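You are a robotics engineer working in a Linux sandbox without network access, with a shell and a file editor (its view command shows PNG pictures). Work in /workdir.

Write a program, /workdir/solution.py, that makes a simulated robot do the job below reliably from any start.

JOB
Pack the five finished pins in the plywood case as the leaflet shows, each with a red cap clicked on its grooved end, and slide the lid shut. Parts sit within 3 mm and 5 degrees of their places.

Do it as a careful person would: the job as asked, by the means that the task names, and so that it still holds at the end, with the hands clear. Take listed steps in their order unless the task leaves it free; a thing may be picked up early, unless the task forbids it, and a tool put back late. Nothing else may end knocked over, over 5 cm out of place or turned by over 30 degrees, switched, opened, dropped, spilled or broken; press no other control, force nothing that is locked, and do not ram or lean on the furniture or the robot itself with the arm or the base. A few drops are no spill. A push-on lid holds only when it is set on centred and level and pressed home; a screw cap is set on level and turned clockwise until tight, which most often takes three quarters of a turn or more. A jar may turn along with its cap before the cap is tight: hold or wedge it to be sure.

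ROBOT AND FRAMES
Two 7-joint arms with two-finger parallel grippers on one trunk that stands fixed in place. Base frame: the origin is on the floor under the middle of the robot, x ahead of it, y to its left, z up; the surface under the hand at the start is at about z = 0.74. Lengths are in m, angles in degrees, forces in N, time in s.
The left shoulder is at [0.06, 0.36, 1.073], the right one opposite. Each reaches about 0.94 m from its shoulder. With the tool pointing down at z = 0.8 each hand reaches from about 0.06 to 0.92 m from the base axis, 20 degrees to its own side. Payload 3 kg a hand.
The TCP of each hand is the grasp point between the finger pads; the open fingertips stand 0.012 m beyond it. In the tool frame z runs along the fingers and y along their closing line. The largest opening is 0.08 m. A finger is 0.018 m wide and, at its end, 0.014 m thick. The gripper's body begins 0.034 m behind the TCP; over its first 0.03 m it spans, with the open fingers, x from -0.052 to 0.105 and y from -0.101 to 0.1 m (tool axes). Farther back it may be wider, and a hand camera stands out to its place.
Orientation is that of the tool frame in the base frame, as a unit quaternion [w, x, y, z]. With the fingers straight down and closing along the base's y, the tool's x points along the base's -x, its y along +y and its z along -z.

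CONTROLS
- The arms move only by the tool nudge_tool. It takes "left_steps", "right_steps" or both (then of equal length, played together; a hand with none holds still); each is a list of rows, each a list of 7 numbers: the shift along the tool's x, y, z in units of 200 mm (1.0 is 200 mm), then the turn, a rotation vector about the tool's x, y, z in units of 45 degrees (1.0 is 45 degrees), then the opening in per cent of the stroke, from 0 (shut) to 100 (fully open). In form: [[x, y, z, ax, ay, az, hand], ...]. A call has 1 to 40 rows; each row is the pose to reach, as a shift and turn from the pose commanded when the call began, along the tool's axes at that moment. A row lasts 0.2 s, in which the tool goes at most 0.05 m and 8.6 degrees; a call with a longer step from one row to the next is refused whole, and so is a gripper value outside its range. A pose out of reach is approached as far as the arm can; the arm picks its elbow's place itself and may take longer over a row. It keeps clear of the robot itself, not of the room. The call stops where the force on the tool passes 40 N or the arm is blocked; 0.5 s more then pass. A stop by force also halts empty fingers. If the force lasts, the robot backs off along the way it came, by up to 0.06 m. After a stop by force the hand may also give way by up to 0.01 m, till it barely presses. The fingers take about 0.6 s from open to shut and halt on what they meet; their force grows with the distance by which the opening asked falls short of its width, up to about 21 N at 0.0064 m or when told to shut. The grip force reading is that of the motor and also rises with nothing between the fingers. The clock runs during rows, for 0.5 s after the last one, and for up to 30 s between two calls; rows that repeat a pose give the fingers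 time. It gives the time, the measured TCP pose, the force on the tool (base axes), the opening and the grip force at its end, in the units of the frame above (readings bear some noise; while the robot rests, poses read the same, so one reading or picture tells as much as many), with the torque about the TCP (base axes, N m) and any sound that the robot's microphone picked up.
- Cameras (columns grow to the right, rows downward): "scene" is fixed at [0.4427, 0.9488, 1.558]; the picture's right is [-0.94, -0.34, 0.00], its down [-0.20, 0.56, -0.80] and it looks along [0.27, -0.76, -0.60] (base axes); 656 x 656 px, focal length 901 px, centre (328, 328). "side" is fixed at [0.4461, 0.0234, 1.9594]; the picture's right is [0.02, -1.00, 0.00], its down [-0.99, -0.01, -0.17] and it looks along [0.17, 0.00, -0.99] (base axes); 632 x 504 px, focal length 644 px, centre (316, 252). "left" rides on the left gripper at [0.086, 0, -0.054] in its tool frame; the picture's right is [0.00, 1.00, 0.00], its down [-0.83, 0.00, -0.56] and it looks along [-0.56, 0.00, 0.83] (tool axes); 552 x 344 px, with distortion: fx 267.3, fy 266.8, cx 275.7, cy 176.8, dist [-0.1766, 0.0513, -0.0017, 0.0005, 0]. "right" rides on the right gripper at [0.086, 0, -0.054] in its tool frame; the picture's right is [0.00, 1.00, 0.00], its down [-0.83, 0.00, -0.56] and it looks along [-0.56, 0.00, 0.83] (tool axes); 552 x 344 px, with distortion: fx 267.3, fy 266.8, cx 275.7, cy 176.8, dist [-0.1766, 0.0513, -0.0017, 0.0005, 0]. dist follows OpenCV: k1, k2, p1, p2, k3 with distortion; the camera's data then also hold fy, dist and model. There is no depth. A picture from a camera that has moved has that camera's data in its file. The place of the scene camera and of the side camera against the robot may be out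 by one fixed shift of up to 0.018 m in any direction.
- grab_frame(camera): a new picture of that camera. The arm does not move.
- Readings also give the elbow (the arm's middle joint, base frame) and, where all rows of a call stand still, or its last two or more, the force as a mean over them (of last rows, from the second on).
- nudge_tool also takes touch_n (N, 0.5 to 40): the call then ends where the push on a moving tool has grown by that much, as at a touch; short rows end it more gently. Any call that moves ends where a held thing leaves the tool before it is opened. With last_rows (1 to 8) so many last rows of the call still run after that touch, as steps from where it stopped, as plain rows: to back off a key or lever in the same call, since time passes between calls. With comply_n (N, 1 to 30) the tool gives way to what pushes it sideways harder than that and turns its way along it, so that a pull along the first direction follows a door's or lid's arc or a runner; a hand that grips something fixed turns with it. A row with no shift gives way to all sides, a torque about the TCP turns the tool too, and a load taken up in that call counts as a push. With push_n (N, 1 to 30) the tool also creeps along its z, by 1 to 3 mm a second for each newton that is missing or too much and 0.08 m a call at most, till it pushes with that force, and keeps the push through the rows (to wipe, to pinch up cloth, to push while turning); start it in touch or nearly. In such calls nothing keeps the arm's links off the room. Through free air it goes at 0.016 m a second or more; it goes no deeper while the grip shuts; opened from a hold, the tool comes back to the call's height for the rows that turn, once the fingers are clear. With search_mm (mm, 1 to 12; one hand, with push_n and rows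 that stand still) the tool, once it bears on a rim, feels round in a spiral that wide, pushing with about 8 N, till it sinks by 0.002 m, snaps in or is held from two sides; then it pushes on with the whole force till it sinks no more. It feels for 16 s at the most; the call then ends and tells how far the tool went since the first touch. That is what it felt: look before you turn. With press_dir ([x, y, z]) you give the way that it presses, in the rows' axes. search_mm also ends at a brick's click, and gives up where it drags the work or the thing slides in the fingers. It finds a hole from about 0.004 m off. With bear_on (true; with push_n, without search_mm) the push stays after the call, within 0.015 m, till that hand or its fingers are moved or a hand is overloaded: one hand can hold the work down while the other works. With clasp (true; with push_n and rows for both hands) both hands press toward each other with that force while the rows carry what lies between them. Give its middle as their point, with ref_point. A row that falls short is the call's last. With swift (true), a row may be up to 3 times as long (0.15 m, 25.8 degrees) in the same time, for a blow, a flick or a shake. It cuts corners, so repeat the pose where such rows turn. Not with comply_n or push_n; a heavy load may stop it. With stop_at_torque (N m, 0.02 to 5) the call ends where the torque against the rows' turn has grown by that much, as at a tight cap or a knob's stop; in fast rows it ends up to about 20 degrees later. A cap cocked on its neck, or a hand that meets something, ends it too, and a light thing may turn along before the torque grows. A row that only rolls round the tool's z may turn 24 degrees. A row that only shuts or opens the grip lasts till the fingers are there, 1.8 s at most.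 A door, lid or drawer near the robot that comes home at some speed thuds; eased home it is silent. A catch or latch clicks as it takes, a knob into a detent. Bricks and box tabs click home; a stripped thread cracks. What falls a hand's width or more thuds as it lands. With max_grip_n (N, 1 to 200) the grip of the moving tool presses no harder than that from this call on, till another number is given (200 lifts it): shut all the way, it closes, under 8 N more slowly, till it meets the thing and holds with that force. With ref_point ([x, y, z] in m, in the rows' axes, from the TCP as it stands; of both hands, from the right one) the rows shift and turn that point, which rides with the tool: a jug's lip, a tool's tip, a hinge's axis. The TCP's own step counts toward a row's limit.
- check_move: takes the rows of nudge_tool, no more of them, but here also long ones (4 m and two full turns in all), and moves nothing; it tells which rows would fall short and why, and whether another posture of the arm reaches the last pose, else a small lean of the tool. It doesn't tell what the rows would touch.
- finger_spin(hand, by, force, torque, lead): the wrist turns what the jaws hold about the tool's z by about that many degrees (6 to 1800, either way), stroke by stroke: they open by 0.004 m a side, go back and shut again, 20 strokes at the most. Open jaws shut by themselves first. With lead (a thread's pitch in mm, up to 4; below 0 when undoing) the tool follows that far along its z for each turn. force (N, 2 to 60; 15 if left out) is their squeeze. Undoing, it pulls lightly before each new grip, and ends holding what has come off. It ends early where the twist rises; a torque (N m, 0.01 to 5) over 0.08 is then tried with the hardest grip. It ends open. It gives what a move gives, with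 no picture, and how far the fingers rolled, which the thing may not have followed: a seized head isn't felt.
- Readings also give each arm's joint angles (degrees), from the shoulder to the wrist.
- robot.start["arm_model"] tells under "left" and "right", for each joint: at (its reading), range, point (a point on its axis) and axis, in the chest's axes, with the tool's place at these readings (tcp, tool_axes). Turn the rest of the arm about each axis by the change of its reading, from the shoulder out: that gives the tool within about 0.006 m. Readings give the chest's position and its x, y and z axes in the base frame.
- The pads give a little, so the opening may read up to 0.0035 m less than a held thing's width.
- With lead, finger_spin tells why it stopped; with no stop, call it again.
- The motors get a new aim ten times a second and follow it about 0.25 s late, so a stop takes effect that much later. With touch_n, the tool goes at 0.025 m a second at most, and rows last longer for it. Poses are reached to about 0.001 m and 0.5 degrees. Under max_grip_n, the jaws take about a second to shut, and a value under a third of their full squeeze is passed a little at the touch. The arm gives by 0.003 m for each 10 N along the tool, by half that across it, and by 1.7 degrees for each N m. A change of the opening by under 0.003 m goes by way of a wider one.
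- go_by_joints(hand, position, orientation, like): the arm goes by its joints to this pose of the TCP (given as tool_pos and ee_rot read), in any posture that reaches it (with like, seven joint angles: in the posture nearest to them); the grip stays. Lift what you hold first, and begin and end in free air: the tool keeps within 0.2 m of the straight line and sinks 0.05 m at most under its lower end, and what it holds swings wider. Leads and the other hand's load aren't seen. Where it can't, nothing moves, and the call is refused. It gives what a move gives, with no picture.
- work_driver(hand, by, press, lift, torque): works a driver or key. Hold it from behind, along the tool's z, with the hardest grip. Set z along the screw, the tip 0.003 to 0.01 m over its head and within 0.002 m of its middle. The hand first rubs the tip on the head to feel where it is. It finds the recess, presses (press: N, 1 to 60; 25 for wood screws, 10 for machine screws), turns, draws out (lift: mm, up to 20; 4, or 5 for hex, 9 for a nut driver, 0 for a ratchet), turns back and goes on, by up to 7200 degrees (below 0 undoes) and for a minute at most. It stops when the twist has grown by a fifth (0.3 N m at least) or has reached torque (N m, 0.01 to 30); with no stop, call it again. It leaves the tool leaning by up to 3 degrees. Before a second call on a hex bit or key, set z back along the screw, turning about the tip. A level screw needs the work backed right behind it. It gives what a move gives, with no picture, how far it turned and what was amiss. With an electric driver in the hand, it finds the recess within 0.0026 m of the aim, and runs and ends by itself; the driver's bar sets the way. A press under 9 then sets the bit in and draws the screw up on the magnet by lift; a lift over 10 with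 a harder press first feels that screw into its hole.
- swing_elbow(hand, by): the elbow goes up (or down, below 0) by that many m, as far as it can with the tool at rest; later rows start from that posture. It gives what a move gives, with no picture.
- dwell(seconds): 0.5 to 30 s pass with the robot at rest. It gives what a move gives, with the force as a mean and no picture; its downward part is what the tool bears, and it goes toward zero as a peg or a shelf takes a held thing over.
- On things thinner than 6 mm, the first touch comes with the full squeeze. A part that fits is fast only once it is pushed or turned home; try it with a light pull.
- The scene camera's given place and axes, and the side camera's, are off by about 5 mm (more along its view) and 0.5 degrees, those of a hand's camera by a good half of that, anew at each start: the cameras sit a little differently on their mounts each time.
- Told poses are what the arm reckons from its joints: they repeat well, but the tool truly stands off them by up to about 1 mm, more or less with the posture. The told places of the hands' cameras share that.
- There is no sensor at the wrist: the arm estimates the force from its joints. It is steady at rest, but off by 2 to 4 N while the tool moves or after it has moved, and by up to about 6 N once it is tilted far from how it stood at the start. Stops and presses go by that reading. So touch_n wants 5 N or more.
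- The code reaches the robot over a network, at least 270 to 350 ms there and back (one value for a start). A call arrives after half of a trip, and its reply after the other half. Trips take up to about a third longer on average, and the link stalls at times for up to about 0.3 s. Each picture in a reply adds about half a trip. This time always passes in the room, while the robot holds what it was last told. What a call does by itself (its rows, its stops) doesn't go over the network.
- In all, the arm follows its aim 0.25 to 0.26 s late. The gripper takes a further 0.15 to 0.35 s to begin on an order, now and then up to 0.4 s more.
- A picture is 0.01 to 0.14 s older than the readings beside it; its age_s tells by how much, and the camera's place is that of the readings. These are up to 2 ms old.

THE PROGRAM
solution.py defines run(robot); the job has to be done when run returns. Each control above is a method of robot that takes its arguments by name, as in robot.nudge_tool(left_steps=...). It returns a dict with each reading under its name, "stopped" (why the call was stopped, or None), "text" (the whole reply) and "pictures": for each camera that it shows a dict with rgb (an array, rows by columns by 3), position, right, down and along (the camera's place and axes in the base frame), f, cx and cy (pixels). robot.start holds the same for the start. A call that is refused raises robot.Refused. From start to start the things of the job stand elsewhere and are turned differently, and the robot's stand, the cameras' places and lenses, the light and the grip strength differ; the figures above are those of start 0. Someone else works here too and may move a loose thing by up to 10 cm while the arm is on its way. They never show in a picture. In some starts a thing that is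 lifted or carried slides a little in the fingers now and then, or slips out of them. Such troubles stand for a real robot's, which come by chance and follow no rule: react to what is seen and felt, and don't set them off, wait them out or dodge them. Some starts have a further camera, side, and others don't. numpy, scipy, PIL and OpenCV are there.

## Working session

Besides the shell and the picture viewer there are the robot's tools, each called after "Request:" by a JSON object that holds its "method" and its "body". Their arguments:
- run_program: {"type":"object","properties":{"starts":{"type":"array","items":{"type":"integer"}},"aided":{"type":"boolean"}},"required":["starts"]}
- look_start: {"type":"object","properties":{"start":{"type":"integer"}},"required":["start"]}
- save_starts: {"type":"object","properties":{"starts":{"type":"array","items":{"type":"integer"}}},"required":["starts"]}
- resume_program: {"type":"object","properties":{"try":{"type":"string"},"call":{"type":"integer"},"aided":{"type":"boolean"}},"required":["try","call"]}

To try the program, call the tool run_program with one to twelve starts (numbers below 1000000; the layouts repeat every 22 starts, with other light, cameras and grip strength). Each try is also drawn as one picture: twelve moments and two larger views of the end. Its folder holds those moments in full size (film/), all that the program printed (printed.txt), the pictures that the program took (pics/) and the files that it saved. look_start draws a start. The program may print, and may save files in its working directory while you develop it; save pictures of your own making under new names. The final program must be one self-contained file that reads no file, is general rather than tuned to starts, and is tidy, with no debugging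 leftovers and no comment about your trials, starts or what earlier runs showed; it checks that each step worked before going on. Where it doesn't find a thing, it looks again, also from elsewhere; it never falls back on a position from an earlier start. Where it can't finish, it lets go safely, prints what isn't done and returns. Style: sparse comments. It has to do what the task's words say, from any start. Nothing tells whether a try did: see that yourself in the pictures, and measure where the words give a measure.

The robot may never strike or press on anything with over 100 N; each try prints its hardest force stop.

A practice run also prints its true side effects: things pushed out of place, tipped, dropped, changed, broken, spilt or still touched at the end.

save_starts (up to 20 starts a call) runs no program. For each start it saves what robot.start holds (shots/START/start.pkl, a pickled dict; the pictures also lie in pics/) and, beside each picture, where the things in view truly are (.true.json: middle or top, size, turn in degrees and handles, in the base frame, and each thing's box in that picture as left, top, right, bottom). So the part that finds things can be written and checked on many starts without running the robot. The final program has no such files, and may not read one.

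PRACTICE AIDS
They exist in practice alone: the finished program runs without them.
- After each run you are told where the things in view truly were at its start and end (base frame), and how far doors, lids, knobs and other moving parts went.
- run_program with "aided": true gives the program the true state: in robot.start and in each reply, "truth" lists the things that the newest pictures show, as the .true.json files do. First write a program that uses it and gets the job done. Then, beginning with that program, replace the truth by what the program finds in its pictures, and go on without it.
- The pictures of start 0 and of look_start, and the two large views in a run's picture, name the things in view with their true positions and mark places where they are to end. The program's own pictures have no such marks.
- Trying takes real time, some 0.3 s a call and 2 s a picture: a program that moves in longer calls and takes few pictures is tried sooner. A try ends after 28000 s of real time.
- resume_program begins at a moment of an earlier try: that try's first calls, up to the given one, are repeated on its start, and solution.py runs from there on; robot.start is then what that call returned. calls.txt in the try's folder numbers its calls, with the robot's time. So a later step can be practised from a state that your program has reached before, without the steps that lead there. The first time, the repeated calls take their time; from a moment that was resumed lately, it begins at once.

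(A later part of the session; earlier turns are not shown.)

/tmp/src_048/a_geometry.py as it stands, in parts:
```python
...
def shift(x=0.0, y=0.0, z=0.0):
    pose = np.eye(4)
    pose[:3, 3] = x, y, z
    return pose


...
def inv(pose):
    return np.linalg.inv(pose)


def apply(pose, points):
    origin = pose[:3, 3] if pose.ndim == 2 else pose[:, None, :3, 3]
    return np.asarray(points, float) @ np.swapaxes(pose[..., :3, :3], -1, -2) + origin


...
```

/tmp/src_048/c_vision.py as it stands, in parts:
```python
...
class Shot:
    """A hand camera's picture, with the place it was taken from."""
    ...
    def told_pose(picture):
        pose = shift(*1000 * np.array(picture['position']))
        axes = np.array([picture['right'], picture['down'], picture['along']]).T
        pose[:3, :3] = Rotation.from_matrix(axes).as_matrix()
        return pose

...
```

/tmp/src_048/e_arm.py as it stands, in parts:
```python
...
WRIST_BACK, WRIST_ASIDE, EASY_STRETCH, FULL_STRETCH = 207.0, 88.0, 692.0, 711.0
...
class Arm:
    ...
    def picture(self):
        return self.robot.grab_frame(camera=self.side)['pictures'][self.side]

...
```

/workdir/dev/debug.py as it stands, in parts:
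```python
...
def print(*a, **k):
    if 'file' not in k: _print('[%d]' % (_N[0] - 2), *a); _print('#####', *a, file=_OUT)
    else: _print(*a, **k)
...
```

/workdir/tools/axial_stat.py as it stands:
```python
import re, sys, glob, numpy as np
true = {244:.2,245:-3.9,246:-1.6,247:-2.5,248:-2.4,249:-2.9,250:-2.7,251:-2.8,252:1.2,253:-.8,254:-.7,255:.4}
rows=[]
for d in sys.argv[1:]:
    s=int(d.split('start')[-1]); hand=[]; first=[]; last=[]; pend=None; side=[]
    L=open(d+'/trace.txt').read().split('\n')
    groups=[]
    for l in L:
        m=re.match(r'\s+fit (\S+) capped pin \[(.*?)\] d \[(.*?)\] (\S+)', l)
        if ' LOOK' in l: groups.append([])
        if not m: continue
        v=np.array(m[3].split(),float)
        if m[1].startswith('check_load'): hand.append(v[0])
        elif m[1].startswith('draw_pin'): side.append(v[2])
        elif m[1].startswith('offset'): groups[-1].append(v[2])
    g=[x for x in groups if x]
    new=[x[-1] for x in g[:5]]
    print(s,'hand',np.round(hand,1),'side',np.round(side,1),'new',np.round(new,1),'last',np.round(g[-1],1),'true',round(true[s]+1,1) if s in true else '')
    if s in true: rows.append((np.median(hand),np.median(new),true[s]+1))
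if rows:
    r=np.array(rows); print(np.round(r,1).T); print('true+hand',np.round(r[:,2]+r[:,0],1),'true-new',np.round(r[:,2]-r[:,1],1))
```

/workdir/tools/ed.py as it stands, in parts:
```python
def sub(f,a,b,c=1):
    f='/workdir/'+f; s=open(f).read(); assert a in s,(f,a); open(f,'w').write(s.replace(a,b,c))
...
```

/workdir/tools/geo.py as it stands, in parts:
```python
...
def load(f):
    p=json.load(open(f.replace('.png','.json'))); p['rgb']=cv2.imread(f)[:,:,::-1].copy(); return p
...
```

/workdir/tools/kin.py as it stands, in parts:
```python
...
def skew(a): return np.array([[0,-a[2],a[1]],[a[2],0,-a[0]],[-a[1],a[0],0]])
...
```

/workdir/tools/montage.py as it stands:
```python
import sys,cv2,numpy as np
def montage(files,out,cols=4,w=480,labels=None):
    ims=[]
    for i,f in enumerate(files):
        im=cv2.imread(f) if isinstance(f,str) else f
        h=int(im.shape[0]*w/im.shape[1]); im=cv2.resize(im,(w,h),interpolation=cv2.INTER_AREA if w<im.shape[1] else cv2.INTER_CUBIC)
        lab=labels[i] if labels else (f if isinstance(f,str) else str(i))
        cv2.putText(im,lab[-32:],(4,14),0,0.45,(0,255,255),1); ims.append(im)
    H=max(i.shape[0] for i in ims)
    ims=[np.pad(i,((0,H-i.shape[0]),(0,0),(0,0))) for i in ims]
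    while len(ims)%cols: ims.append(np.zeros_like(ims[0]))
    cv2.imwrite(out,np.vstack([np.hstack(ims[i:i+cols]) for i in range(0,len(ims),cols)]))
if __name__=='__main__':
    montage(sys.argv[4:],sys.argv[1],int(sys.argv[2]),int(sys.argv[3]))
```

```bash
cd /workdir && n=$(grep -n "check_load<hover<pack_pin" runs/048_start245/trace.txt | sed -n 5p | cut -d: -f1); sed -n "$((n-14)),$((n+16))p" runs/048_start245/trace.txt | cut -c1-175; n=$(grep -n "check_load<hover<pack_pin" runs/048_start252/trace.txt | sed -n 3p | cut -d: -f1); sed -n "$((n-3)),$((n+14))p" runs/048_start252/trace.txt | cut -c1-175; cat src/e_arm.py
```

```text
247 571.6 l swing<draw_pin<pack_pin [734.6 151.9 290.1] yaw 29.5 [-70.2  -1.3] w 36.5 F [-0.5 -0.1  3. ] q -21 35 30 94 62 65 -1  
248 574.5 l swing<draw_pin<pack_pin [714.5 168.5 289.8] yaw -220.0 [-57.9 -68.9] w 36.5 F [1.9 0.1 1. ] q -44 31 58 120 137 41 5  
249 576.8 l draw_pin<pack_pin<run [715.1 168.5  90.2] yaw -220.0 [-58.  -68.8] w 36.5 F [ 0.3  0.8 -0.8] q -33 57 42 112 130 52 -9  
250 LOOK l draw_pin<pack_pin<run drift [-1.  -0.3 -1. ]
      fit draw_pin<pack_pin<run capped pin [755.2 134.9   8.3   0.8   0.4   6.3] d [ 0.5 -0.2  0.3  0.8  0.4  0. ] 0.95 
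251 578.8 l draw_pin<pack_pin<run [731.8 153.6  91.3] yaw -219.4 [-57.3 -69.1] w 36.5 F [-0.2  1.2 -0.1] q -30 58 42 108 132 50 -8  
252 580.7 l draw_pin<pack_pin<run [750.1 137.7  90.3] yaw -220.4 [-58.3 -68.6] w 36.5 F [ 0.1  0.2 -0.9] q -27 60 42 103 131 49 -8  
253 582.3 l set_jaws<close_on<draw_pin [750.3 138.1  90.4] yaw -220.4 [-58.2 -68.7] w 11.3 F [ 0.3  1.2 -0.5] q -27 60 42 103 131 49 -8  
254 584.3 l draw_pin<pack_pin<run [750.8 138.1 125.1] yaw -220.4 [-58.3 -68.6] w 11.3 F [ 1.8  0.2 -2.6] q -28 56 44 105 133 47 -6  
255 586.4 l rise<upright<draw_pin [750.6 138.9 290.1] yaw -220.4 [-58.4 -68.6] w 11.3 F [ 1.8 -0.5 -1.4] q -36 37 54 110 138 37 4  
256 590.8 l swing<upright<draw_pin [720.  119.6 290.1] yaw -36.0 [-65.4  -2.1] w 11.3 F [ 1.4 -0.2  0. ] q -22 33 37 98 58 57 -63  
257 594.8 l swing<upright<draw_pin [690.4  99.5 289.6] yaw -180.1 [-0.1 -0.1] w 11.3 F [-0.3  1.5 -2.9] q -7 30 36 89 -19 67 -147  
258 597.5 l travel<go<hover [687.4 -55.1 101.1] yaw -173.7 [ 0.1 -0.1] w 11.3 F [ 1.4  0.3 -1.9] q 14 57 29 71 -28 59 -127  
259 LOOK l hover<pack_pin<run drift [-1.7 -0.6 -0. ]
      fit check_load<hover<pack_pin capped pin [ 606.3  -64.3   94.  -123.7   -6.8 -124.3] d [ 2.   0.8 -0.2 -0.1 -0.  -0.1] 0.88 
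      fit confirm<hover<pack_pin case [681.4 -56.6   0.    0.   -0.    6.5] d [-0.1 -0.2  0.  -0.   0.   0.1] 0.93 
260 604.2 l pack_pin<run<run [686.9 -55.9  72.8] yaw -173.2 [0.2 0.4] w 11.3 F [ 1.1 -0.9 -1.9] q 15 60 28 70 -28 58 -127  
261 605.7 l settle<pack_pin<run [685.  -54.9  73.1] yaw -173.7 [ 0.1 -0.1] w 11.3 F [ 0.8 -0.4 -2. ] q 15 59 28 71 -29 56 -127  
262 607.2 l settle<pack_pin<run [684.9 -56.   73.4] yaw -173.7 [ 0.1 -0.1] w 11.3 F [-0.3 -0.3 -2.4] q 15 59 28 71 -29 57 -127  
263 608.6 l settle<pack_pin<run [684.9 -54.9  73.2] yaw -173.7 [ 0.1 -0.1] w 11.3 F [-0.6 -0.9 -2.1] q 15 59 28 71 -29 56 -127  
264 610.0 l settle<pack_pin<run [686.1 -54.9  73.6] yaw -173.7 [0.1 0.5] w 11.3 F [-0.8 -0.5 -1.5] q 15 60 28 70 -29 57 -127  
265 612.5 l pack_pin<run<run [685.4 -55.9  34.7] yaw -173.7 [-0.2 -0. ] w 11.3 F [ 0.   0.7 -0.3] q 16 63 27 69 -30 54 -127  
266 614.0 l set_jaws<let_go<pack_pin [685.4 -55.7  35.2] yaw -173.7 [ 0.2 -0.1] w 15.4 F [-1.4  0.1  0.9] q 16 64 26 69 -30 54 -127  
267 616.1 l let_go<pack_pin<run [684.6 -55.7 100. ] yaw -173.7 [ 0.2 -0.1] w 15.4 F [ 0.  -0.1 -0.1] q 14 57 28 72 -28 59 -127  
268 LOOK l check_packed<pack_pin<run drift [-1.6 -0.6  0.2]
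      fit confirm<check_packed<pack_pin case [681.4 -56.2   0.    0.   -0.    6.5] d [-0.   0.4  0.  -0.  -0.   0.1] 0.92 
      fit offset<sits<review capped pin [ 597.3   -1.    26.6 -123.9   -7.  -123.9] d [ 0.1 -0.4 -1.3 -0.  -0.  -0. ] 0.88 
      fit offset<sits<review capped pin [ 611.3 -128.3   26.6 -123.8   -6.9 -124.1] d [ 0.3 -0.1 -1.8 -0.1  0.1 -0. ] 0.88 
      fit offset<sits<review capped pin [ 600.3  -32.7   26.3 -123.7   -6.9 -124.3] d [ 0.2 -0.3 -1.8 -0.1  0.3 -0. ] 0.87 
      fit offset<sits<review capped pin [ 607.8  -96.6   26.1 -123.7   -6.9 -124.2] d [-0.1 -0.1 -1.6 -0.1  0.2 -0. ] 0.85 
      fit offset<sits<review capped pin [ 604.2  -64.5   26.6 -124.    -6.9 -124. ] d [ 0.2 -0.3 -1.6 -0.1  0.  -0. ] 0.89 
162 378.1 l swing<upright<draw_pin [689.7 100.6 289.8] yaw -179.8 [ 0. -0.] w 11.0 F [ 1.   4.3 -2.7] q -1 28 28 89 -14 66 -149  
163 380.9 l travel<go<hover [696.4 -13.8 101.1] yaw -179.8 [ 0. -0.] w 11.0 F [ 2.3  2.9 -2.5] q 13 53 24 77 -23 55 -138  
164 LOOK l hover<pack_pin<run drift [1.6 1.5 0.5]
      fit check_load<hover<pack_pin capped pin [ 614.3  -15.2   93.1 -126.7   -0.4 -127.6] d [-1.7 -0.6 -0.2  0.1  0.5 -0.2] 0.88 
      fit confirm<hover<pack_pin case [690.7 -45.7   0.    0.    0.    0.2] d [ 0.1 -0.5  0.  -0.   0.  -0.1] 0.91 
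165 386.0 l pack_pin<run<run [696.4 -12.6  73.6] yaw -179.8 [-0.   0.1] w 11.0 F [ 0.7  3.5 -1.8] q 13 55 23 76 -24 53 -138  
166 387.5 l settle<pack_pin<run [698.4 -13.7  73.1] yaw -180.3 [0.2 0.8] w 11.0 F [ 0.7  3.  -1.9] q 14 56 24 74 -24 55 -139  
167 389.0 l settle<pack_pin<run [698.9 -14.3  73.5] yaw -179.8 [-0.3  0.5] w 11.0 F [ 0.7  2.6 -0.8] q 14 56 24 75 -24 54 -138  
168 390.5 l settle<pack_pin<run [698.  -14.9  73.1] yaw -179.8 [-0.2  0.5] w 11.0 F [ 1.  3. -2.] q 14 56 24 75 -24 54 -138  
169 392.0 l settle<pack_pin<run [698.3 -13.8  73.4] yaw -180.3 [0.2 0.8] w 11.0 F [-0.3  3.9 -0.9] q 14 56 24 74 -24 55 -139  
170 394.5 l pack_pin<run<run [699.2 -14.2  35.2] yaw -179.8 [-0.2  0.6] w 11.0 F [-0.3  1.8  0.3] q 14 60 23 73 -25 52 -138  
171 396.2 l set_jaws<let_go<pack_pin [699.2 -14.2  35.2] yaw -179.8 [-0.3  0.6] w 15.0 F [0.6 1.8 1. ] q 14 60 23 73 -25 52 -138  
172 398.4 l let_go<pack_pin<run [698.7 -14.7 100.1] yaw -179.8 [-0.3  0.6] w 15.0 F [ 1.6  2.6 -1.2] q 13 54 24 76 -23 56 -138  
173 LOOK l check_packed<pack_pin<run drift [1.8 1.2 0.1]
      fit confirm<check_packed<pack_pin case [690.8 -45.3   0.    0.    0.    0.2] d [ 0.1  0.4  0.  -0.   0.  -0. ] 0.90 
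      fit offset<sits<review capped pin [ 616.5   18.2   26.3 -127.2   -0.1 -127.3] d [-0.   0.5  1.9 -0.1  0.1  0. ] 0.81 
      fit offset<sits<review capped pin [ 616.5 -110.3   27.  -127.3   -0.1 -127.1] d [ 0.4  0.9  1.4 -0.1 -0.1  0. ] 0.76 
      fit offset<sits<review capped pin [ 616.5  -14.2   26.9 -127.4   -0.2 -127. ] d [ 0.1  0.6  1.8 -0.  -0.2 -0. ] 0.87 
# ---------------------------------------------------------------- the arms

class Setback(Exception):
    """A step went wrong in a way that another attempt may mend; it may put a thing's place in doubt."""

    def __init__(self, reason, doubted=None):
        super().__init__(reason)
        self.doubted = doubted


class Impasse(Exception):
    """The job cannot go on."""


@dataclass
class Load:
    """What a hand holds, and its pose in the tool's frame. A handy load can be packed as it is held."""
    kind: str
    grip: np.ndarray
    width: float
    handy: bool = True
    pass_on: bool = False


HAND_BOXES = [((-24, -102, -50), (24, 102, -34)), ((-35, -104, -130), (35, 104, -50)), ((-53, -25, -130), (0, 25, -55)),
              ((0, -22, -130), (106, 22, -34)), ((-60, -60, -270), (60, 60, -130))]
FINGER_STEPS = [(15, -6, 12), (19, -12, -6), (23, -18, -12), (27, -34, -18)]
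WRIST_BACK, WRIST_ASIDE, EASY_STRETCH, FULL_STRETCH = 207.0, 88.0, 692.0, 711.0


def hand_boxes(opening):
    return np.array(HAND_BOXES + [((-9.5, low, z0), (9.5, low + thick, z1)) for thick, z0, z1 in FINGER_STEPS
                                  for low in (opening / 2, -opening / 2 - thick)])


def clearance(tool, opening, points):
    """The least distance from the hand to the points."""
    points = points[np.linalg.norm(points - apply(tool, (0, 0, -90)), axis=1) < 180]
    if not len(points):
        return np.inf
    low, high = np.moveaxis(hand_boxes(opening)[:, :, None], 1, 0)
    local = apply(inv(tool), points)
    beyond = np.maximum(low - local, local - high)
    return float((np.linalg.norm(beyond.clip(0), axis=2) + beyond.max(2).clip(None, 0)).min())


def over_table(tool, opening):
    """The height of the hand's lowest point."""
    return tool[2, 3] - TABLE + (hand_boxes(opening) * tool[2, :3]).min(1).sum(1).min()


class Arm:
    def __init__(self, robot, side):
        self.robot, self.side, self.sign = robot, side, 1 if side == 'left' else -1
        self.model, self.chest = robot.start['arm_model'][side], shift(*1000 * np.array(robot.start['chest position']))
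        self.chest[:3, :3] = np.array(robot.start['chest axes']).T
        self.shoulder = apply(self.chest, 1000 * np.array(self.model['point'][0]))
        self.mount, self.table, self.load, self.jaws = ORIGIN, None, None, 80.0
        self.rest = on_table(500, 480 * self.sign) @ shift(z=310) @ DOWN
        self.read(robot.start)
        self.camera = inv(self.tool) @ Shot.told_pose(robot.start['pictures'].get(side) or self.picture())

    def read(self, reply):
        w, x, y, z = reply[self.side + '_ee_rot']
        self.tool = shift(*1000 * np.array(reply[self.side + '_tool_pos']))
        self.tool[:3, :3] = Rotation.from_quat([x, y, z, w]).as_matrix()
        self.opening, self.joints = 1000 * reply[self.side + '_width'], np.array(reply[self.side + '_joint angles'])
        self.stopped, self.heard = reply.get('stopped'), str(reply.get('heard') or '')
        if self.load and self.opening < self.load.width - 3.5:
            fallen, self.load = self.held(), None
            raise Setback(f'the {fallen.kind} left the fingers', fallen)

    def held(self):
        return Thing(self.load.kind, self.tool @ self.load.grip)

    def holding(self, pose):
        """The tool's pose that puts the load at a pose."""
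        return pose @ inv(self.load.grip)

    def picture(self):
        return self.robot.grab_frame(camera=self.side)['pictures'][self.side]

    def look(self):
        picture = self.picture()
        self.tool = Shot.told_pose(picture) @ inv(self.camera)
        shot = Shot(picture, self.tool, self.opening, self.mount)
        if self.table is None:
            self.table = table_colour(shot)
        return shot

    def stretch(self, tool):
        """How far the wrist has to be from the shoulder for a pose."""
        x, y, z = apply(inv(tool), self.shoulder)
        return float(np.hypot(np.hypot(x, y) - WRIST_ASIDE, z + WRIST_BACK))

    def inward(self, tool):
        """How far a slanted tool points to the inside of the way from the shoulder to the wrist."""
        return self.sign * (self.outward(tool) - bearing(tool[:, 2]))

    def outward(self, tool):
        return bearing(apply(tool, (0, 0, -WRIST_BACK)) - self.shoulder)

    def reaches(self, tool, stretch=EASY_STRETCH + 6):
        # The wrist bends back only a little, so near the shoulder a steep slant has to point outward.
        low, high = (-45, 45) if self.stretch(tool) > 640 else (-100, -35)
        if tool[2, 2] > -0.55 or self.stretch(tool) > stretch or tool[2, 2] > -0.8 and not low < self.inward(tool) < high:
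            return False
        yaw = self.sign * self.yaw_and_lean(tool)[0]
        return -228 < yaw < 108 and -195 < yaw - self.sign * self.outward(tool) < 105

    def wound_up(self):
        return bool(np.abs(self.joints[[0, 2]]).max() > 55)

    def at_a_limit(self):
        return bool(np.abs(self.joints[:, None] - self.model['range']).min() < 3)

    def play(self, steps, **options):
        rows = [[*map(float, step / [200, 200, 200, 45, 45, 45]), self.jaws / 0.8] for step in steps]
        try:
            self.read(self.robot.nudge_tool(**{self.side + '_steps': rows}, **options))
        except self.robot.Refused as refusal:
            raise Setback(f'the {self.side} arm refused a move ({refusal})') from None

    def move(self, *poses, step=42.0, touch=None, **options):
        """Go straight through the poses. False if a touch that was felt for ended it."""
        path, last = [], self.tool
        for pose in poses:
            gap = untwist(inv(last) @ pose)
            count = int(max(np.linalg.norm(gap[:3]) / step, np.linalg.norm(gap[3:]) / 7.5)) + 1
            path += [blend(last, pose, (k + 1) / count) for k in range(count)]
            last = pose
        if touch:
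            options['touch_n'] = touch
        else:
            path += [last] * 2
        short = False
        while path:
            steps = [untwist(inv(self.tool) @ pose) for pose in path[:40]]
            count = next((k for k, s in enumerate(steps) if np.linalg.norm(s[3:]) > 160), len(steps))
            self.play(steps[:count], **options)
            miss, was_short = gaps(self.tool, path[count - 1]), short
            short = np.any(miss > (7, 4))
            if touch and (self.stopped or short):
                return False
            if self.stopped or short and (was_short or np.any(miss > (20, 7))):
                raise Setback(f'the {self.side} arm did not get there ({self.stopped})')
            path = path[count - short:]
        return True

    def settle(self, goal, within=0.3):
        for _ in range(4):
            miss = untwist(inv(self.tool) @ goal)
            if np.linalg.norm(miss[:2]) < within and abs(miss[2]) < 3 * within and np.abs(miss[3:]).max() < within:
                return
            self.move(goal, step=15)

    def set_jaws(self, opening):
        self.jaws = min(float(opening), 80.0)
        if opening:
            self.load = None
        self.play([np.zeros(6)])

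    def close_on(self, load):
        self.set_jaws(0)
        if abs(self.opening - load.width + 0.5) > 2:
            raise Setback(f'the fingers did not close on the {load.kind}')
        self.load = load

    def let_go(self, wider, back=40.0):
        self.set_jaws(self.opening + wider)
        self.move(self.tool @ shift(z=-15), self.within_reach(self.tool @ shift(z=-back)), step=20)

    def within_reach(self, pose):
        inward = unit(np.r_[(self.shoulder - pose[:3, 3])[:2], 0])
        return shift(*1.3 * inward * max(0.0, self.stretch(pose) - FULL_STRETCH + 8)) @ pose

    def rise(self, level):
        if self.tool[2, 3] < level - 1:
            self.move(self.within_reach(raised(self.tool, level - self.tool[2, 3])))

    def yaw_and_lean(self, tool):
        """A pose as a yaw within the wrist's range and a lean from pointing down."""
        up = -tool[:3, 2]
        lean = unit(np.cross([0, 0, 1], up)) * np.degrees(np.arccos(up[2].clip(-1, 1)))
        middle = -60 * self.sign
        return (heading(turn(*-lean) @ tool @ DOWN) - middle + 180) % 360 - 180 + middle, lean

    def travel(self, goal, level):
        """Up to the level, across with the wrist turning the way it can, and down to the goal."""
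        start, end = (pose[:3, 3].clip([-np.inf, -np.inf, level], None) for pose in (self.tool, goal))
        (yaw0, lean0), (yaw1, lean1) = self.yaw_and_lean(self.tool), self.yaw_and_lean(goal)
        parts = np.linspace(0, 1, int(abs(yaw1 - yaw0) / 60) + 2)
        across = [at(start + t * (end - start), turn(*lean0 + t * (lean1 - lean0)) @ turn(z=yaw0 + t * (yaw1 - yaw0)) @ DOWN)
                  for t in parts]
        self.move(*map(self.within_reach, across[int(self.tool[2, 3] >= level):]), goal)

    def forward(self, joints):
        pose = shift(*1000 * np.array(self.model['tcp']))
        pose[:3, :3] = np.array(self.model['tool_axes']).T
        for point, axis, change in list(zip(self.model['point'], self.model['axis'], joints - self.model['at']))[::-1]:
            hinge = shift(*1000 * np.array(point))
            pose = hinge @ turn(*change * unit(np.array(axis))) @ inv(hinge) @ pose
        return self.chest @ pose

    def swing(self, goal, posture, hops=2):
        """Change the arm's posture by its joints, in hops along the straight way to the goal."""
        start, first = self.tool[:3, 3], self.joints
        for part in np.arange(1, hops + 1) / hops:
            like = first + part * (np.array(posture) - first)
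            pose = goal if part == 1 else at(start + part * (goal[:3, 3] - start), self.forward(like))
            x, y, z, w = Rotation.from_matrix(pose[:3, :3]).as_quat()
            try:
                self.read(self.robot.go_by_joints(hand=self.side, position=(pose[:3, 3] / 1000).tolist(),
                                                  orientation=[w, x, y, z], like=like.tolist()))
            except self.robot.Refused as refusal:
                if hops > 4:
                    raise Setback(f'the {self.side} arm cannot change its posture ({refusal})') from None
                return self.swing(goal, posture, hops + 1)
            if self.stopped:
                raise Setback(f'the {self.side} arm did not get there ({self.stopped})')
```

```bash
cd /workdir && cat > tools/drift_stat.py <<'EOF'
import re, sys, numpy as np, collections
for d in sys.argv[1:]:
    g=collections.defaultdict(list)
    for l in open(d+'/trace.txt'):
        m=re.match(r'\s*\d+ LOOK (\w) (\S+) drift \[(.*?)\]', l)
        if m:
            w=m[2].split('<'); key=(m[1], w[0]+('<'+w[1] if w[0] in ('hover','check_packed') else ''))
            g[key].append(np.array(m[3].split(),float))
    print(d)
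    for k in sorted(g):
        v=np.array(g[k]); print('   ',k,len(v),np.round(np.median(v,0),1),np.round(v.std(0),1))
EOF
python3 tools/drift_stat.py runs/048_start245 runs/048_start252 runs/048_start246; ls runs/048_start245/pics | head -5; cat runs/048_start245/pics/$(ls runs/048_start245/pics | grep left.json | head -1); head -c 1500 runs/048_start245/calls.txt
```

```text
runs/048_start245
    ('l', 'check_packed<pack_comb') 2 [-0.2  0.2 -0. ] [0.2 0.  0. ]
    ('l', 'check_packed<pack_pin') 5 [-1.5 -0.6  0.2] [0.1 0.2 0.2]
    ('l', 'confirm') 9 [-0.2 -0.1 -0.1] [0.6 0.5 0.2]
    ('l', 'draw_pin') 5 [-0.9 -0.3 -1.1] [0.3 0.2 0.1]
    ('l', 'hover<cap_pin') 5 [-0.4  0.  -0.1] [0.1 0.2 0.2]
    ('l', 'hover<pack_comb') 2 [-0.4 -0.8 -0. ] [0.1 0.2 0. ]
    ('l', 'hover<pack_pin') 5 [-1.6 -0.8 -0.1] [0.1 0.1 0.1]
    ('l', 'rake') 1 [-1.5 -0.8 -0.3] [0. 0. 0.]
    ('l', 'view') 4 [-0.6 -0.9 -0.2] [0.3 0.5 0.3]
    ('r', 'check_packed<leave_lid') 2 [ 0.  -0.2 -0.4] [0.2 0.  0.2]
    ('r', 'check_packed<pack_comb') 2 [ 0.  -0.  -0.2] [0.  0.  0.2]
    ('r', 'confirm') 8 [ 0.   0.  -0.2] [0.2 0.1 0.2]
    ('r', 'hover<pack_comb') 2 [ 0.2 -0.2 -0.4] [0.  0.2 0.1]
    ('r', 'hover<shut_lid') 1 [ 0.1 -0.3 -0.1] [0. 0. 0.]
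    ('r', 'look_round') 6 [-0.1 -0.2 -0.1] [0.1 0.2 0.1]
    ('r', 'rake') 2 [-0.4 -0.  -0.2] [0.1 0.  0.1]
    ('r', 'shut_lid') 1 [ 0.  -0.3 -0.3] [0. 0. 0.]
    ('r', 'view') 4 [-0.  -0.2 -0.2] [0.1 0.2 0.1]
runs/048_start252
    ('l', 'check_packed<pack_comb') 2 [0.  0.  0.1] [0.  0.  0.2]
    ('l', 'check_packed<pack_pin') 5 [1.9 1.4 0.3] [0.1 0.2 0.1]
    ('l', 'confirm') 11 [0.  0.9 0. ] [0.6 0.7 0.2]
    ('l', 'draw_pin') 5 [0.9 0.8 0.9] [0.1 0.1 0.1]
    ('l', 'hover<cap_pin') 5 [0.1 0.5 0.1] [0.  0.1 0.2]
    ('l', 'hover<pack_comb') 2 [0.4 1.6 0. ] [0. 0. 0.]
    ('l', 'hover<pack_pin') 5 [1.8 1.4 0. ] [0.1 0.1 0.3]
    ('l', 'rake') 2 [1.2 1.8 0.5] [0.2 0.1 0.1]
    ('l', 'view') 4 [0.2 1.6 0.2] [0.5 0.6 0.1]
    ('r', 'check_packed<leave_lid') 2 [-0.5 -0.2  0. ] [0.1 0.1 0.1]
    ('r', 'check_packed<pack_comb') 2 [-0.2 -0.3 -0. ] [0.2 0.1 0. ]
    ('r', 'confirm') 7 [-0.3 -0.1  0.1] [0.2 0.1 0.1]
    ('r', 'hover<pack_comb') 2 [-0.4 -0.2  0.1] [0.  0.  0.1]
    ('r', 'hover<shut_lid') 1 [-0.4 -0.2  0. ] [0. 0. 0.]
    ('r', 'rake') 1 [-0.9 -0.4 -0.1] [0. 0. 0.]
    ('r', 'shut_lid') 1 [-0.1  0.  -0.6] [0. 0. 0.]
    ('r', 'view') 4 [-0.3 -0.2  0. ] [0.1 0.2 0.1]
runs/048_start246
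    ('l', 'check_packed<pack_comb') 3 [-0.2 -0.2 -0.3] [0.2 0.  0.1]
    ('l', 'check_packed<pack_pin') 5 [ 0.5 -1.2 -0.2] [0.1 0.1 0.2]
    ('l', 'confirm') 10 [ 0.4 -0.2 -0.4] [0.4 0.5 0.3]
    ('l', 'draw_pin') 5 [ 0.3 -1.2 -0.7] [0.1 0.2 0.1]
    ('l', 'hand_over') 1 [ 0.3 -1.3 -0.8] [0. 0. 0.]
    ('l', 'hover<cap_pin') 5 [ 0.4 -0.1 -0.2] [0.2 0.2 0.1]
    ('l', 'hover<pack_comb') 3 [ 0.9 -0.4 -0.4] [0.1 0.1 0. ]
    ('l', 'hover<pack_pin') 5 [ 0.5 -1.5 -0.1] [0.1 0.1 0.3]
    ('l', 'rake') 1 [ 0.2 -1.6 -0.3] [0. 0. 0.]
    ('l', 'view') 5 [ 0.7 -0.3 -0.2] [0.4 0.5 0.2]
    ('r', 'check_packed<leave_lid') 2 [ 0.1 -0.1 -0.1] [0.1 0.1 0.2]
    ('r', 'check_packed<pack_comb') 1 [ 0.  -0.2 -0.1] [0. 0. 0.]
    ('r', 'confirm') 11 [ 0.2 -0.1 -0.2] [0.1 0.1 0.1]
    ('r', 'hover<pack_comb') 1 [ 0.2  0.1 -0.4] [0. 0. 0.]
    ('r', 'hover<shut_lid') 1 [ 0.4 -0.3 -0.3] [0. 0. 0.]
    ('r', 'look_round') 6 [ 0.2  0.  -0.1] [0.1 0.1 0.1]
    ('r', 'rake') 1 [-0.3  0.  -0.5] [0. 0. 0.]
    ('r', 'shut_lid') 1 [ 0.2 -0.1  0.1] [0. 0. 0.]
    ('r', 'view') 4 [ 0.2 -0.2 -0.2] [0.1 0.2 0. ]
000_left.json
000_left.png
000_right.json
000_right.png
000_scene.json
{"position": [0.4348, 0.3275, 1.1426], "right": [0.0017, 1.0, 0.0013], "down": [0.8258, -0.0021, 0.5641], "along": [0.5641, 0.0002, -0.8258], "f": 267.3, "cx": 275.7, "cy": 176.8, "fy": 266.8, "dist": [-0.1766, 0.0513, -0.0017, 0.0005, 0], "model": "radial", "age_s": 0.097}1 2.9 s nudge_tool
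2 6.2 s nudge_tool
3 6.5 s grab_frame
4 10.2 s nudge_tool
5 10.5 s grab_frame
6 14.1 s nudge_tool
7 14.5 s grab_frame
8 19.6 s nudge_tool
9 20.0 s grab_frame
10 25.6 s nudge_tool
11 29.5 s nudge_tool
12 29.8 s grab_frame
13 33.4 s nudge_tool
14 33.7 s grab_frame
15 37.4 s nudge_tool
16 37.7 s grab_frame
17 42.8 s nudge_tool
18 43.2 s grab_frame
19 48.3 s nudge_tool
20 48.7 s grab_frame
21 51.5 s nudge_tool
22 53.5 s nudge_tool
23 55.3 s nudge_tool
24 58.4 s nudge_tool
25 59.8 s nudge_tool
26 61.7 s nudge_tool
27 63.3 s nudge_tool
28 63.7 s grab_frame
29 68.8 s nudge_tool
30 69.2 s grab_frame
31 71.7 s nudge_tool
32 73.7 s nudge_tool
33 75.4 s nudge_tool
34 77.0 s nudge_tool
35 80.2 s nudge_tool
36 80.5 s grab_frame
37 86.8 s nudge_tool
38 93.8 s nudge_tool
39 95.9 s nudge_tool
40 97.9 s nudge_tool
41 102.0 s nudge_tool
42 102.3 s grab_frame
43 109.6 s nudge_tool
44 112.1 s nudge_tool
45 112.4 s grab_frame
46 112.9 s grab_frame
47 115.6 s nudge_tool
48 117.7 s nudge_tool
49 118.8 s nudge_tool
50 120.4 s nudge_tool
51 122.5 s nudge_tool
52 127.9 s nudge_tool
53 130.6 s nudge_tool
54 130.9 s grab_frame
55 134.7 s nudge_tool
56 135.1 s grab_frame
57 139.1 s nudge_tool
58 139.4 s grab_frame
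59 154.7 s nudge_tool
60 155.0 s grab_frame
61 159.0 s nudge_tool
62 159.3 s grab_frame
63 163.6 s nudge_tool
64 163.9 s grab_frame
65 175.9 s nudge_tool
66 176.3 s grab_frame
67 176.8 s grab_frame
68 179.3 s nudge_tool
69 181.2 s nudge_tool
70 184.4 s nudge_tool
71 187.1 s n
```

```bash
cd /workdir && ./py - <<'EOF'
from dev import *
import pickle
np.set_printoptions(precision=2, suppress=True, linewidth=200)
for s in range(0, 14):
    st = pickle.load(open(f'shots/{s}/start.pkl','rb'))
    out=[]
    for side in ('left','right'):
        w,x,y,z = st[side+'_ee_rot']; tool = shift(*1000*np.array(st[side+'_tool_pos'])); tool[:3,:3]=Rotation.from_quat([x,y,z,w]).as_matrix()
        cam = inv(tool) @ Shot.told_pose(st['pictures'][side])
        out += [cam[:3,3], cam[:3,2]*57.3, ]
    print(s, *out, st['left_ee_rot'])
EOF
```

```text
0 [ 85.4   0.2 -54.2] [-32.27   0.01  47.35] [ 86.    0.3 -53.4] [-32.25  -0.04  47.36] [0.0, 0.0, 1.0, 0.0]
1 [ 85.1  -0.5 -54.1] [-32.23  -0.01  47.38] [ 86.3   0.1 -53.1] [-32.24   0.01  47.37] [0.0, 0.0, 1.0, 0.0]
2 [ 86.4  -1.2 -54.1] [-32.24   0.07  47.37] [ 86.09  -0.11 -53.27] [-32.22   0.06  47.39] [0.0, 0.0, 1.0, 0.0]
3 [ 87.2   0.2 -54. ] [-32.26  -0.06  47.36] [ 86.3  -0.2 -52.9] [-32.25  -0.06  47.36] [0.0, 0.0, 1.0, 0.0]
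4 [ 85.9  -0.8 -54. ] [-32.29   0.02  47.34] [ 86.29  -0.1  -53.37] [-32.25   0.04  47.37] [0.0, 0.0, 1.0, 0.0]
5 [ 86.7   0.9 -53.9] [-32.24   0.06  47.37] [ 86.3   -0.07 -53.1 ] [-32.22   0.05  47.38] [0.0, 0.0, 1.0, 0.0]
6 [ 85.39  -0.5  -53.97] [-32.16  -0.1   47.42] [ 86.2  -0.1 -53.4] [-32.2   -0.09  47.39] [0.001, 0.0, 1.0, 0.0]
7 [ 85.8  -1.  -54. ] [-32.24   0.09  47.37] [ 86.3   0.  -53.1] [-32.28   0.08  47.35] [0.0, 0.0, 1.0, 0.0]
8 [ 87.1   -0.37 -54.  ] [-32.24   0.01  47.37] [ 86.2  -0.1 -53.3] [-32.24  -0.04  47.37] [0.0, 0.001, 1.0, 0.0]
9 [ 87.19   0.2  -53.77] [-32.16   0.01  47.42] [ 86.3   0.  -53.2] [-32.2    0.01  47.4 ] [0.001, 0.0, 1.0, 0.0]
10 [ 85.9   1.1 -53.6] [-32.22   0.02  47.38] [ 86.4   -0.17 -53.3 ] [-32.22   0.02  47.38] [0.0, 0.0, 1.0, 0.0]
11 [ 85.91  -0.97 -53.83] [-32.21   0.02  47.39] [ 86.1   0.1 -53.1] [-32.17  -0.03  47.42] [-0.001, 0.001, 1.0, 0.0]
12 [ 85.91   0.67 -53.93] [-32.3   -0.    47.33] [ 86.69   0.   -53.27] [-32.26   0.03  47.36] [-0.001, -0.001, 1.0, 0.0]
13 [ 86.61  -0.63 -53.93] [-32.28   0.03  47.34] [ 86.2  -0.1 -53.5] [-32.22   0.07  47.38] [-0.001, -0.001, 1.0, 0.0]
```

```bash
cd /workdir && ./py - <<'EOF'
from dev import *
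import pickle, glob
np.set_printoptions(precision=2, suppress=True, linewidth=200)
R={'left':[], 'right':[]}
for f in glob.glob('shots/*/start.pkl'):
    st = pickle.load(open(f,'rb'))
    for side in R:
        w,x,y,z = st[side+'_ee_rot']; tool = shift(*1000*np.array(st[side+'_tool_pos'])); tool[:3,:3]=Rotation.from_quat([x,y,z,w]).as_matrix()
        R[side].append((inv(tool) @ Shot.told_pose(st['pictures'][side]))[:3,3])
for side,v in R.items():
    v=np.array(v); print(side,len(v),v.mean(0),v.std(0),v.min(0),v.max(0))
EOF
cat src/a_geometry.py | sed -n 1,133p; grep -n "\.camera\|Arm(" -r src dev tools | head
```

```text
left 40 [ 86.32   0.05 -53.94] [0.68 0.69 0.12] [ 85.   -1.3 -54.2] [ 87.5    1.34 -53.6 ]
right 40 [ 86.22  -0.02 -53.3 ] [0.15 0.13 0.2 ] [ 85.89  -0.3  -53.8 ] [ 86.69   0.3  -52.9 ]
"""Pack five capped pins into the plywood case as the leaflet shows and slide the lid shut.

Lengths are in mm and angles in degrees. Poses are 4 x 4 matrices in the base frame. A part's
own frame has its origin in the middle of its foot, x away from the robot, y left and z up.
"""
from collections import Counter, namedtuple
from contextlib import suppress
from copy import copy
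from dataclasses import dataclass
from functools import lru_cache
from itertools import product

import cv2
import numpy as np
from scipy.spatial import ConvexHull, cKDTree
from scipy.spatial.transform import Rotation

TABLE = 740.0
ORIGIN, DOWN = np.eye(4), np.diag([-1.0, 1.0, -1.0, 1.0])


# ---------------------------------------------------------------- geometry

def shift(x=0.0, y=0.0, z=0.0):
    pose = np.eye(4)
    pose[:3, 3] = x, y, z
    return pose


def twist(step):
    """A shift and a rotation vector as a pose, or rows of them as a stack of poses."""
    step = np.asarray(step, float)
    pose = np.tile(np.eye(4), step.shape[:-1] + (1, 1))
    pose[..., :3, 3], pose[..., :3, :3] = step[..., :3], Rotation.from_rotvec(np.radians(step[..., 3:])).as_matrix()
    return pose


def untwist(pose):
    return np.r_[pose[:3, 3], np.degrees(Rotation.from_matrix(pose[:3, :3]).as_rotvec())]


def turn(x=0.0, y=0.0, z=0.0):
    return twist((0, 0, 0, x, y, z))


def inv(pose):
    return np.linalg.inv(pose)


def apply(pose, points):
    origin = pose[:3, 3] if pose.ndim == 2 else pose[:, None, :3, 3]
    return np.asarray(points, float) @ np.swapaxes(pose[..., :3, :3], -1, -2) + origin


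def on_table(x, y, yaw=0.0):
    return shift(x, y, TABLE) @ turn(z=yaw)


def at(position, pose):
    """The pose's orientation at another position."""
    return shift(*position - pose[:3, 3]) @ pose


def moved(pose, step, about):
    """The pose after a step that is given in a frame of its own."""
    return pose @ about @ twist(step) @ inv(about)


def raised(pose, height):
    return shift(z=height) @ pose


def pitched(azimuth, pitch):
    """The tool, camera on top, swung up from pointing down toward the azimuth."""
    return turn(z=azimuth) @ turn(y=-pitch) @ turn(z=180) @ DOWN


def spanning(start, end):
    """The frame midway between two points, with y along them and z upward."""
    y, pose = unit(end - start), shift(*(start + end) / 2)
    x = unit(np.cross(y, [0, 0, 1]))
    pose[:3, :3] = np.c_[x, y, np.cross(x, y)]
    return pose


def bearing(vector):
    return float(np.degrees(np.arctan2(vector[1], vector[0])))


def heading(pose):
    return bearing(pose[:, 0])


def apart(a, b):
    return float(np.linalg.norm(a[:2, 3] - b[:2, 3]))


def gaps(a, b):
    """The distance and the angle between two poses."""
    return np.linalg.norm(untwist(inv(a) @ b).reshape(2, 3), axis=1)


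def blend(a, b, part):
    return a @ twist(untwist(inv(a) @ b) * part)


def slid(a, b, part):
    """That part of the way from a to b, along a straight line."""
    return at(a[:3, 3] + part * (b - a)[:3, 3], blend(a, b, part))


def unit(vectors):
    return vectors / (np.linalg.norm(vectors, axis=-1, keepdims=True) + 1e-12)


def grid(*axes):
    return np.stack(np.meshgrid(*axes, indexing='ij'), -1).astype(float)


def corners(x, y, z):
    return np.array(list(product(x, y, z)), float)


def pierced(points, eye, planes):
    """Which points a convex solid hides from the eye."""
    depth = points @ planes[:, :3].T + planes[:, 3] + 0.1
    rate = (eye - points) @ planes[:, :3].T
    cross = -depth / np.where(np.abs(rate) < 1e-9, 1e-9, rate)
    enter = np.where(rate < 0, cross, 0).max(1).clip(0)
    leave = np.where(rate >= 0, cross, 1).min(1).clip(None, 1)
    return leave > enter


src/e_arm.py:61:        self.camera = inv(self.tool) @ Shot.told_pose(robot.start['pictures'].get(side) or self.picture())
src/e_arm.py:85:        self.tool = Shot.told_pose(picture) @ inv(self.camera)
src/h_job.py:14:        self.left, self.right, self.bench = Arm(robot, 'left'), Arm(robot, 'right'), Bench()
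dev/x_reach.py:2:    arm = Arm(robot, 'left'); arm.travel(on_table(450, 450) @ shift(z=310) @ DOWN, TABLE + 280)
dev/x_survey.py:2:    arms = [Arm(robot, 'right'), Arm(robot, 'left')]
dev/x_side.py:4:    arm = Arm(robot, 'left')
```

```bash
cd /workdir && ./py - <<'EOF'
from ed import *
sub('src/e_arm.py', """        self.read(robot.start)
        self.camera = inv(self.tool) @ Shot.told_pose(robot.start['pictures'].get(side) or self.picture())

    def read(self, reply):
        w, x, y, z = reply[self.side + '_ee_rot']
        self.tool = shift(*1000 * np.array(reply[self.side + '_tool_pos']))
""", """        self.skew = np.zeros(3)
        self.read(robot.start)
        # The readings and the camera's told places differ by a small shift that is fixed in the base frame.
        told = Shot.told_pose(robot.start['pictures'].get(side) or self.picture())
        self.skew[:2] = (told[:3, 3] - apply(self.tool, CAMERA_PLACE))[:2].clip(-1.5, 1.5)
        self.camera = inv(shift(*self.skew) @ self.tool) @ told
        self.read(robot.start)

    def read(self, reply):
        w, x, y, z = reply[self.side + '_ee_rot']
        self.tool = shift(*1000 * np.array(reply[self.side + '_tool_pos']) + self.skew)
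""")
sub('src/e_arm.py', """WRIST_BACK, WRIST_ASIDE, EASY_STRETCH, FULL_STRETCH = 207.0, 88.0, 692.0, 711.0
""", """WRIST_BACK, WRIST_ASIDE, EASY_STRETCH, FULL_STRETCH = 207.0, 88.0, 692.0, 711.0
CAMERA_PLACE = (86.25, 0.0, -54.0)
""")
EOF
sed -n 52,75p src/e_arm.py; tools/build.sh; for s in 245 246 249 250 253; do echo "== $s"; cat runs/048_start$s/printed.txt; done
```

```text
class Arm:
    def __init__(self, robot, side):
        self.robot, self.side, self.sign = robot, side, 1 if side == 'left' else -1
        self.model, self.chest = robot.start['arm_model'][side], shift(*1000 * np.array(robot.start['chest position']))
        self.chest[:3, :3] = np.array(robot.start['chest axes']).T
        self.shoulder = apply(self.chest, 1000 * np.array(self.model['point'][0]))
        self.mount, self.table, self.load, self.jaws = ORIGIN, None, None, 80.0
        self.rest = on_table(500, 480 * self.sign) @ shift(z=310) @ DOWN
        self.skew = np.zeros(3)
        self.read(robot.start)
        # The readings and the camera's told places differ by a small shift that is fixed in the base frame.
        told = Shot.told_pose(robot.start['pictures'].get(side) or self.picture())
        self.skew[:2] = (told[:3, 3] - apply(self.tool, CAMERA_PLACE))[:2].clip(-1.5, 1.5)
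        self.camera = inv(shift(*self.skew) @ self.tool) @ told
        self.read(robot.start)

    def read(self, reply):
        w, x, y, z = reply[self.side + '_ee_rot']
        self.tool = shift(*1000 * np.array(reply[self.side + '_tool_pos']) + self.skew)
        self.tool[:3, :3] = Rotation.from_quat([x, y, z, w]).as_matrix()
        self.opening, self.joints = 1000 * reply[self.side + '_width'], np.array(reply[self.side + '_joint angles'])
        self.stopped, self.heard = reply.get('stopped'), str(reply.get('heard') or '')
        if self.load and self.opening < self.load.width - 3.5:
2038 solution.py
== 245
[48] Setback: the fingers met something behind the beech comb.
== 246
[72] Setback: the beech comb left the fingers.
== 249
[75] Setback: not all is in its place after the beech comb was let go.
== 250
[171] Setback: the capped pin has shifted in the fingers.
== 253
[232] Setback: the capped pin has shifted in the fingers.
```

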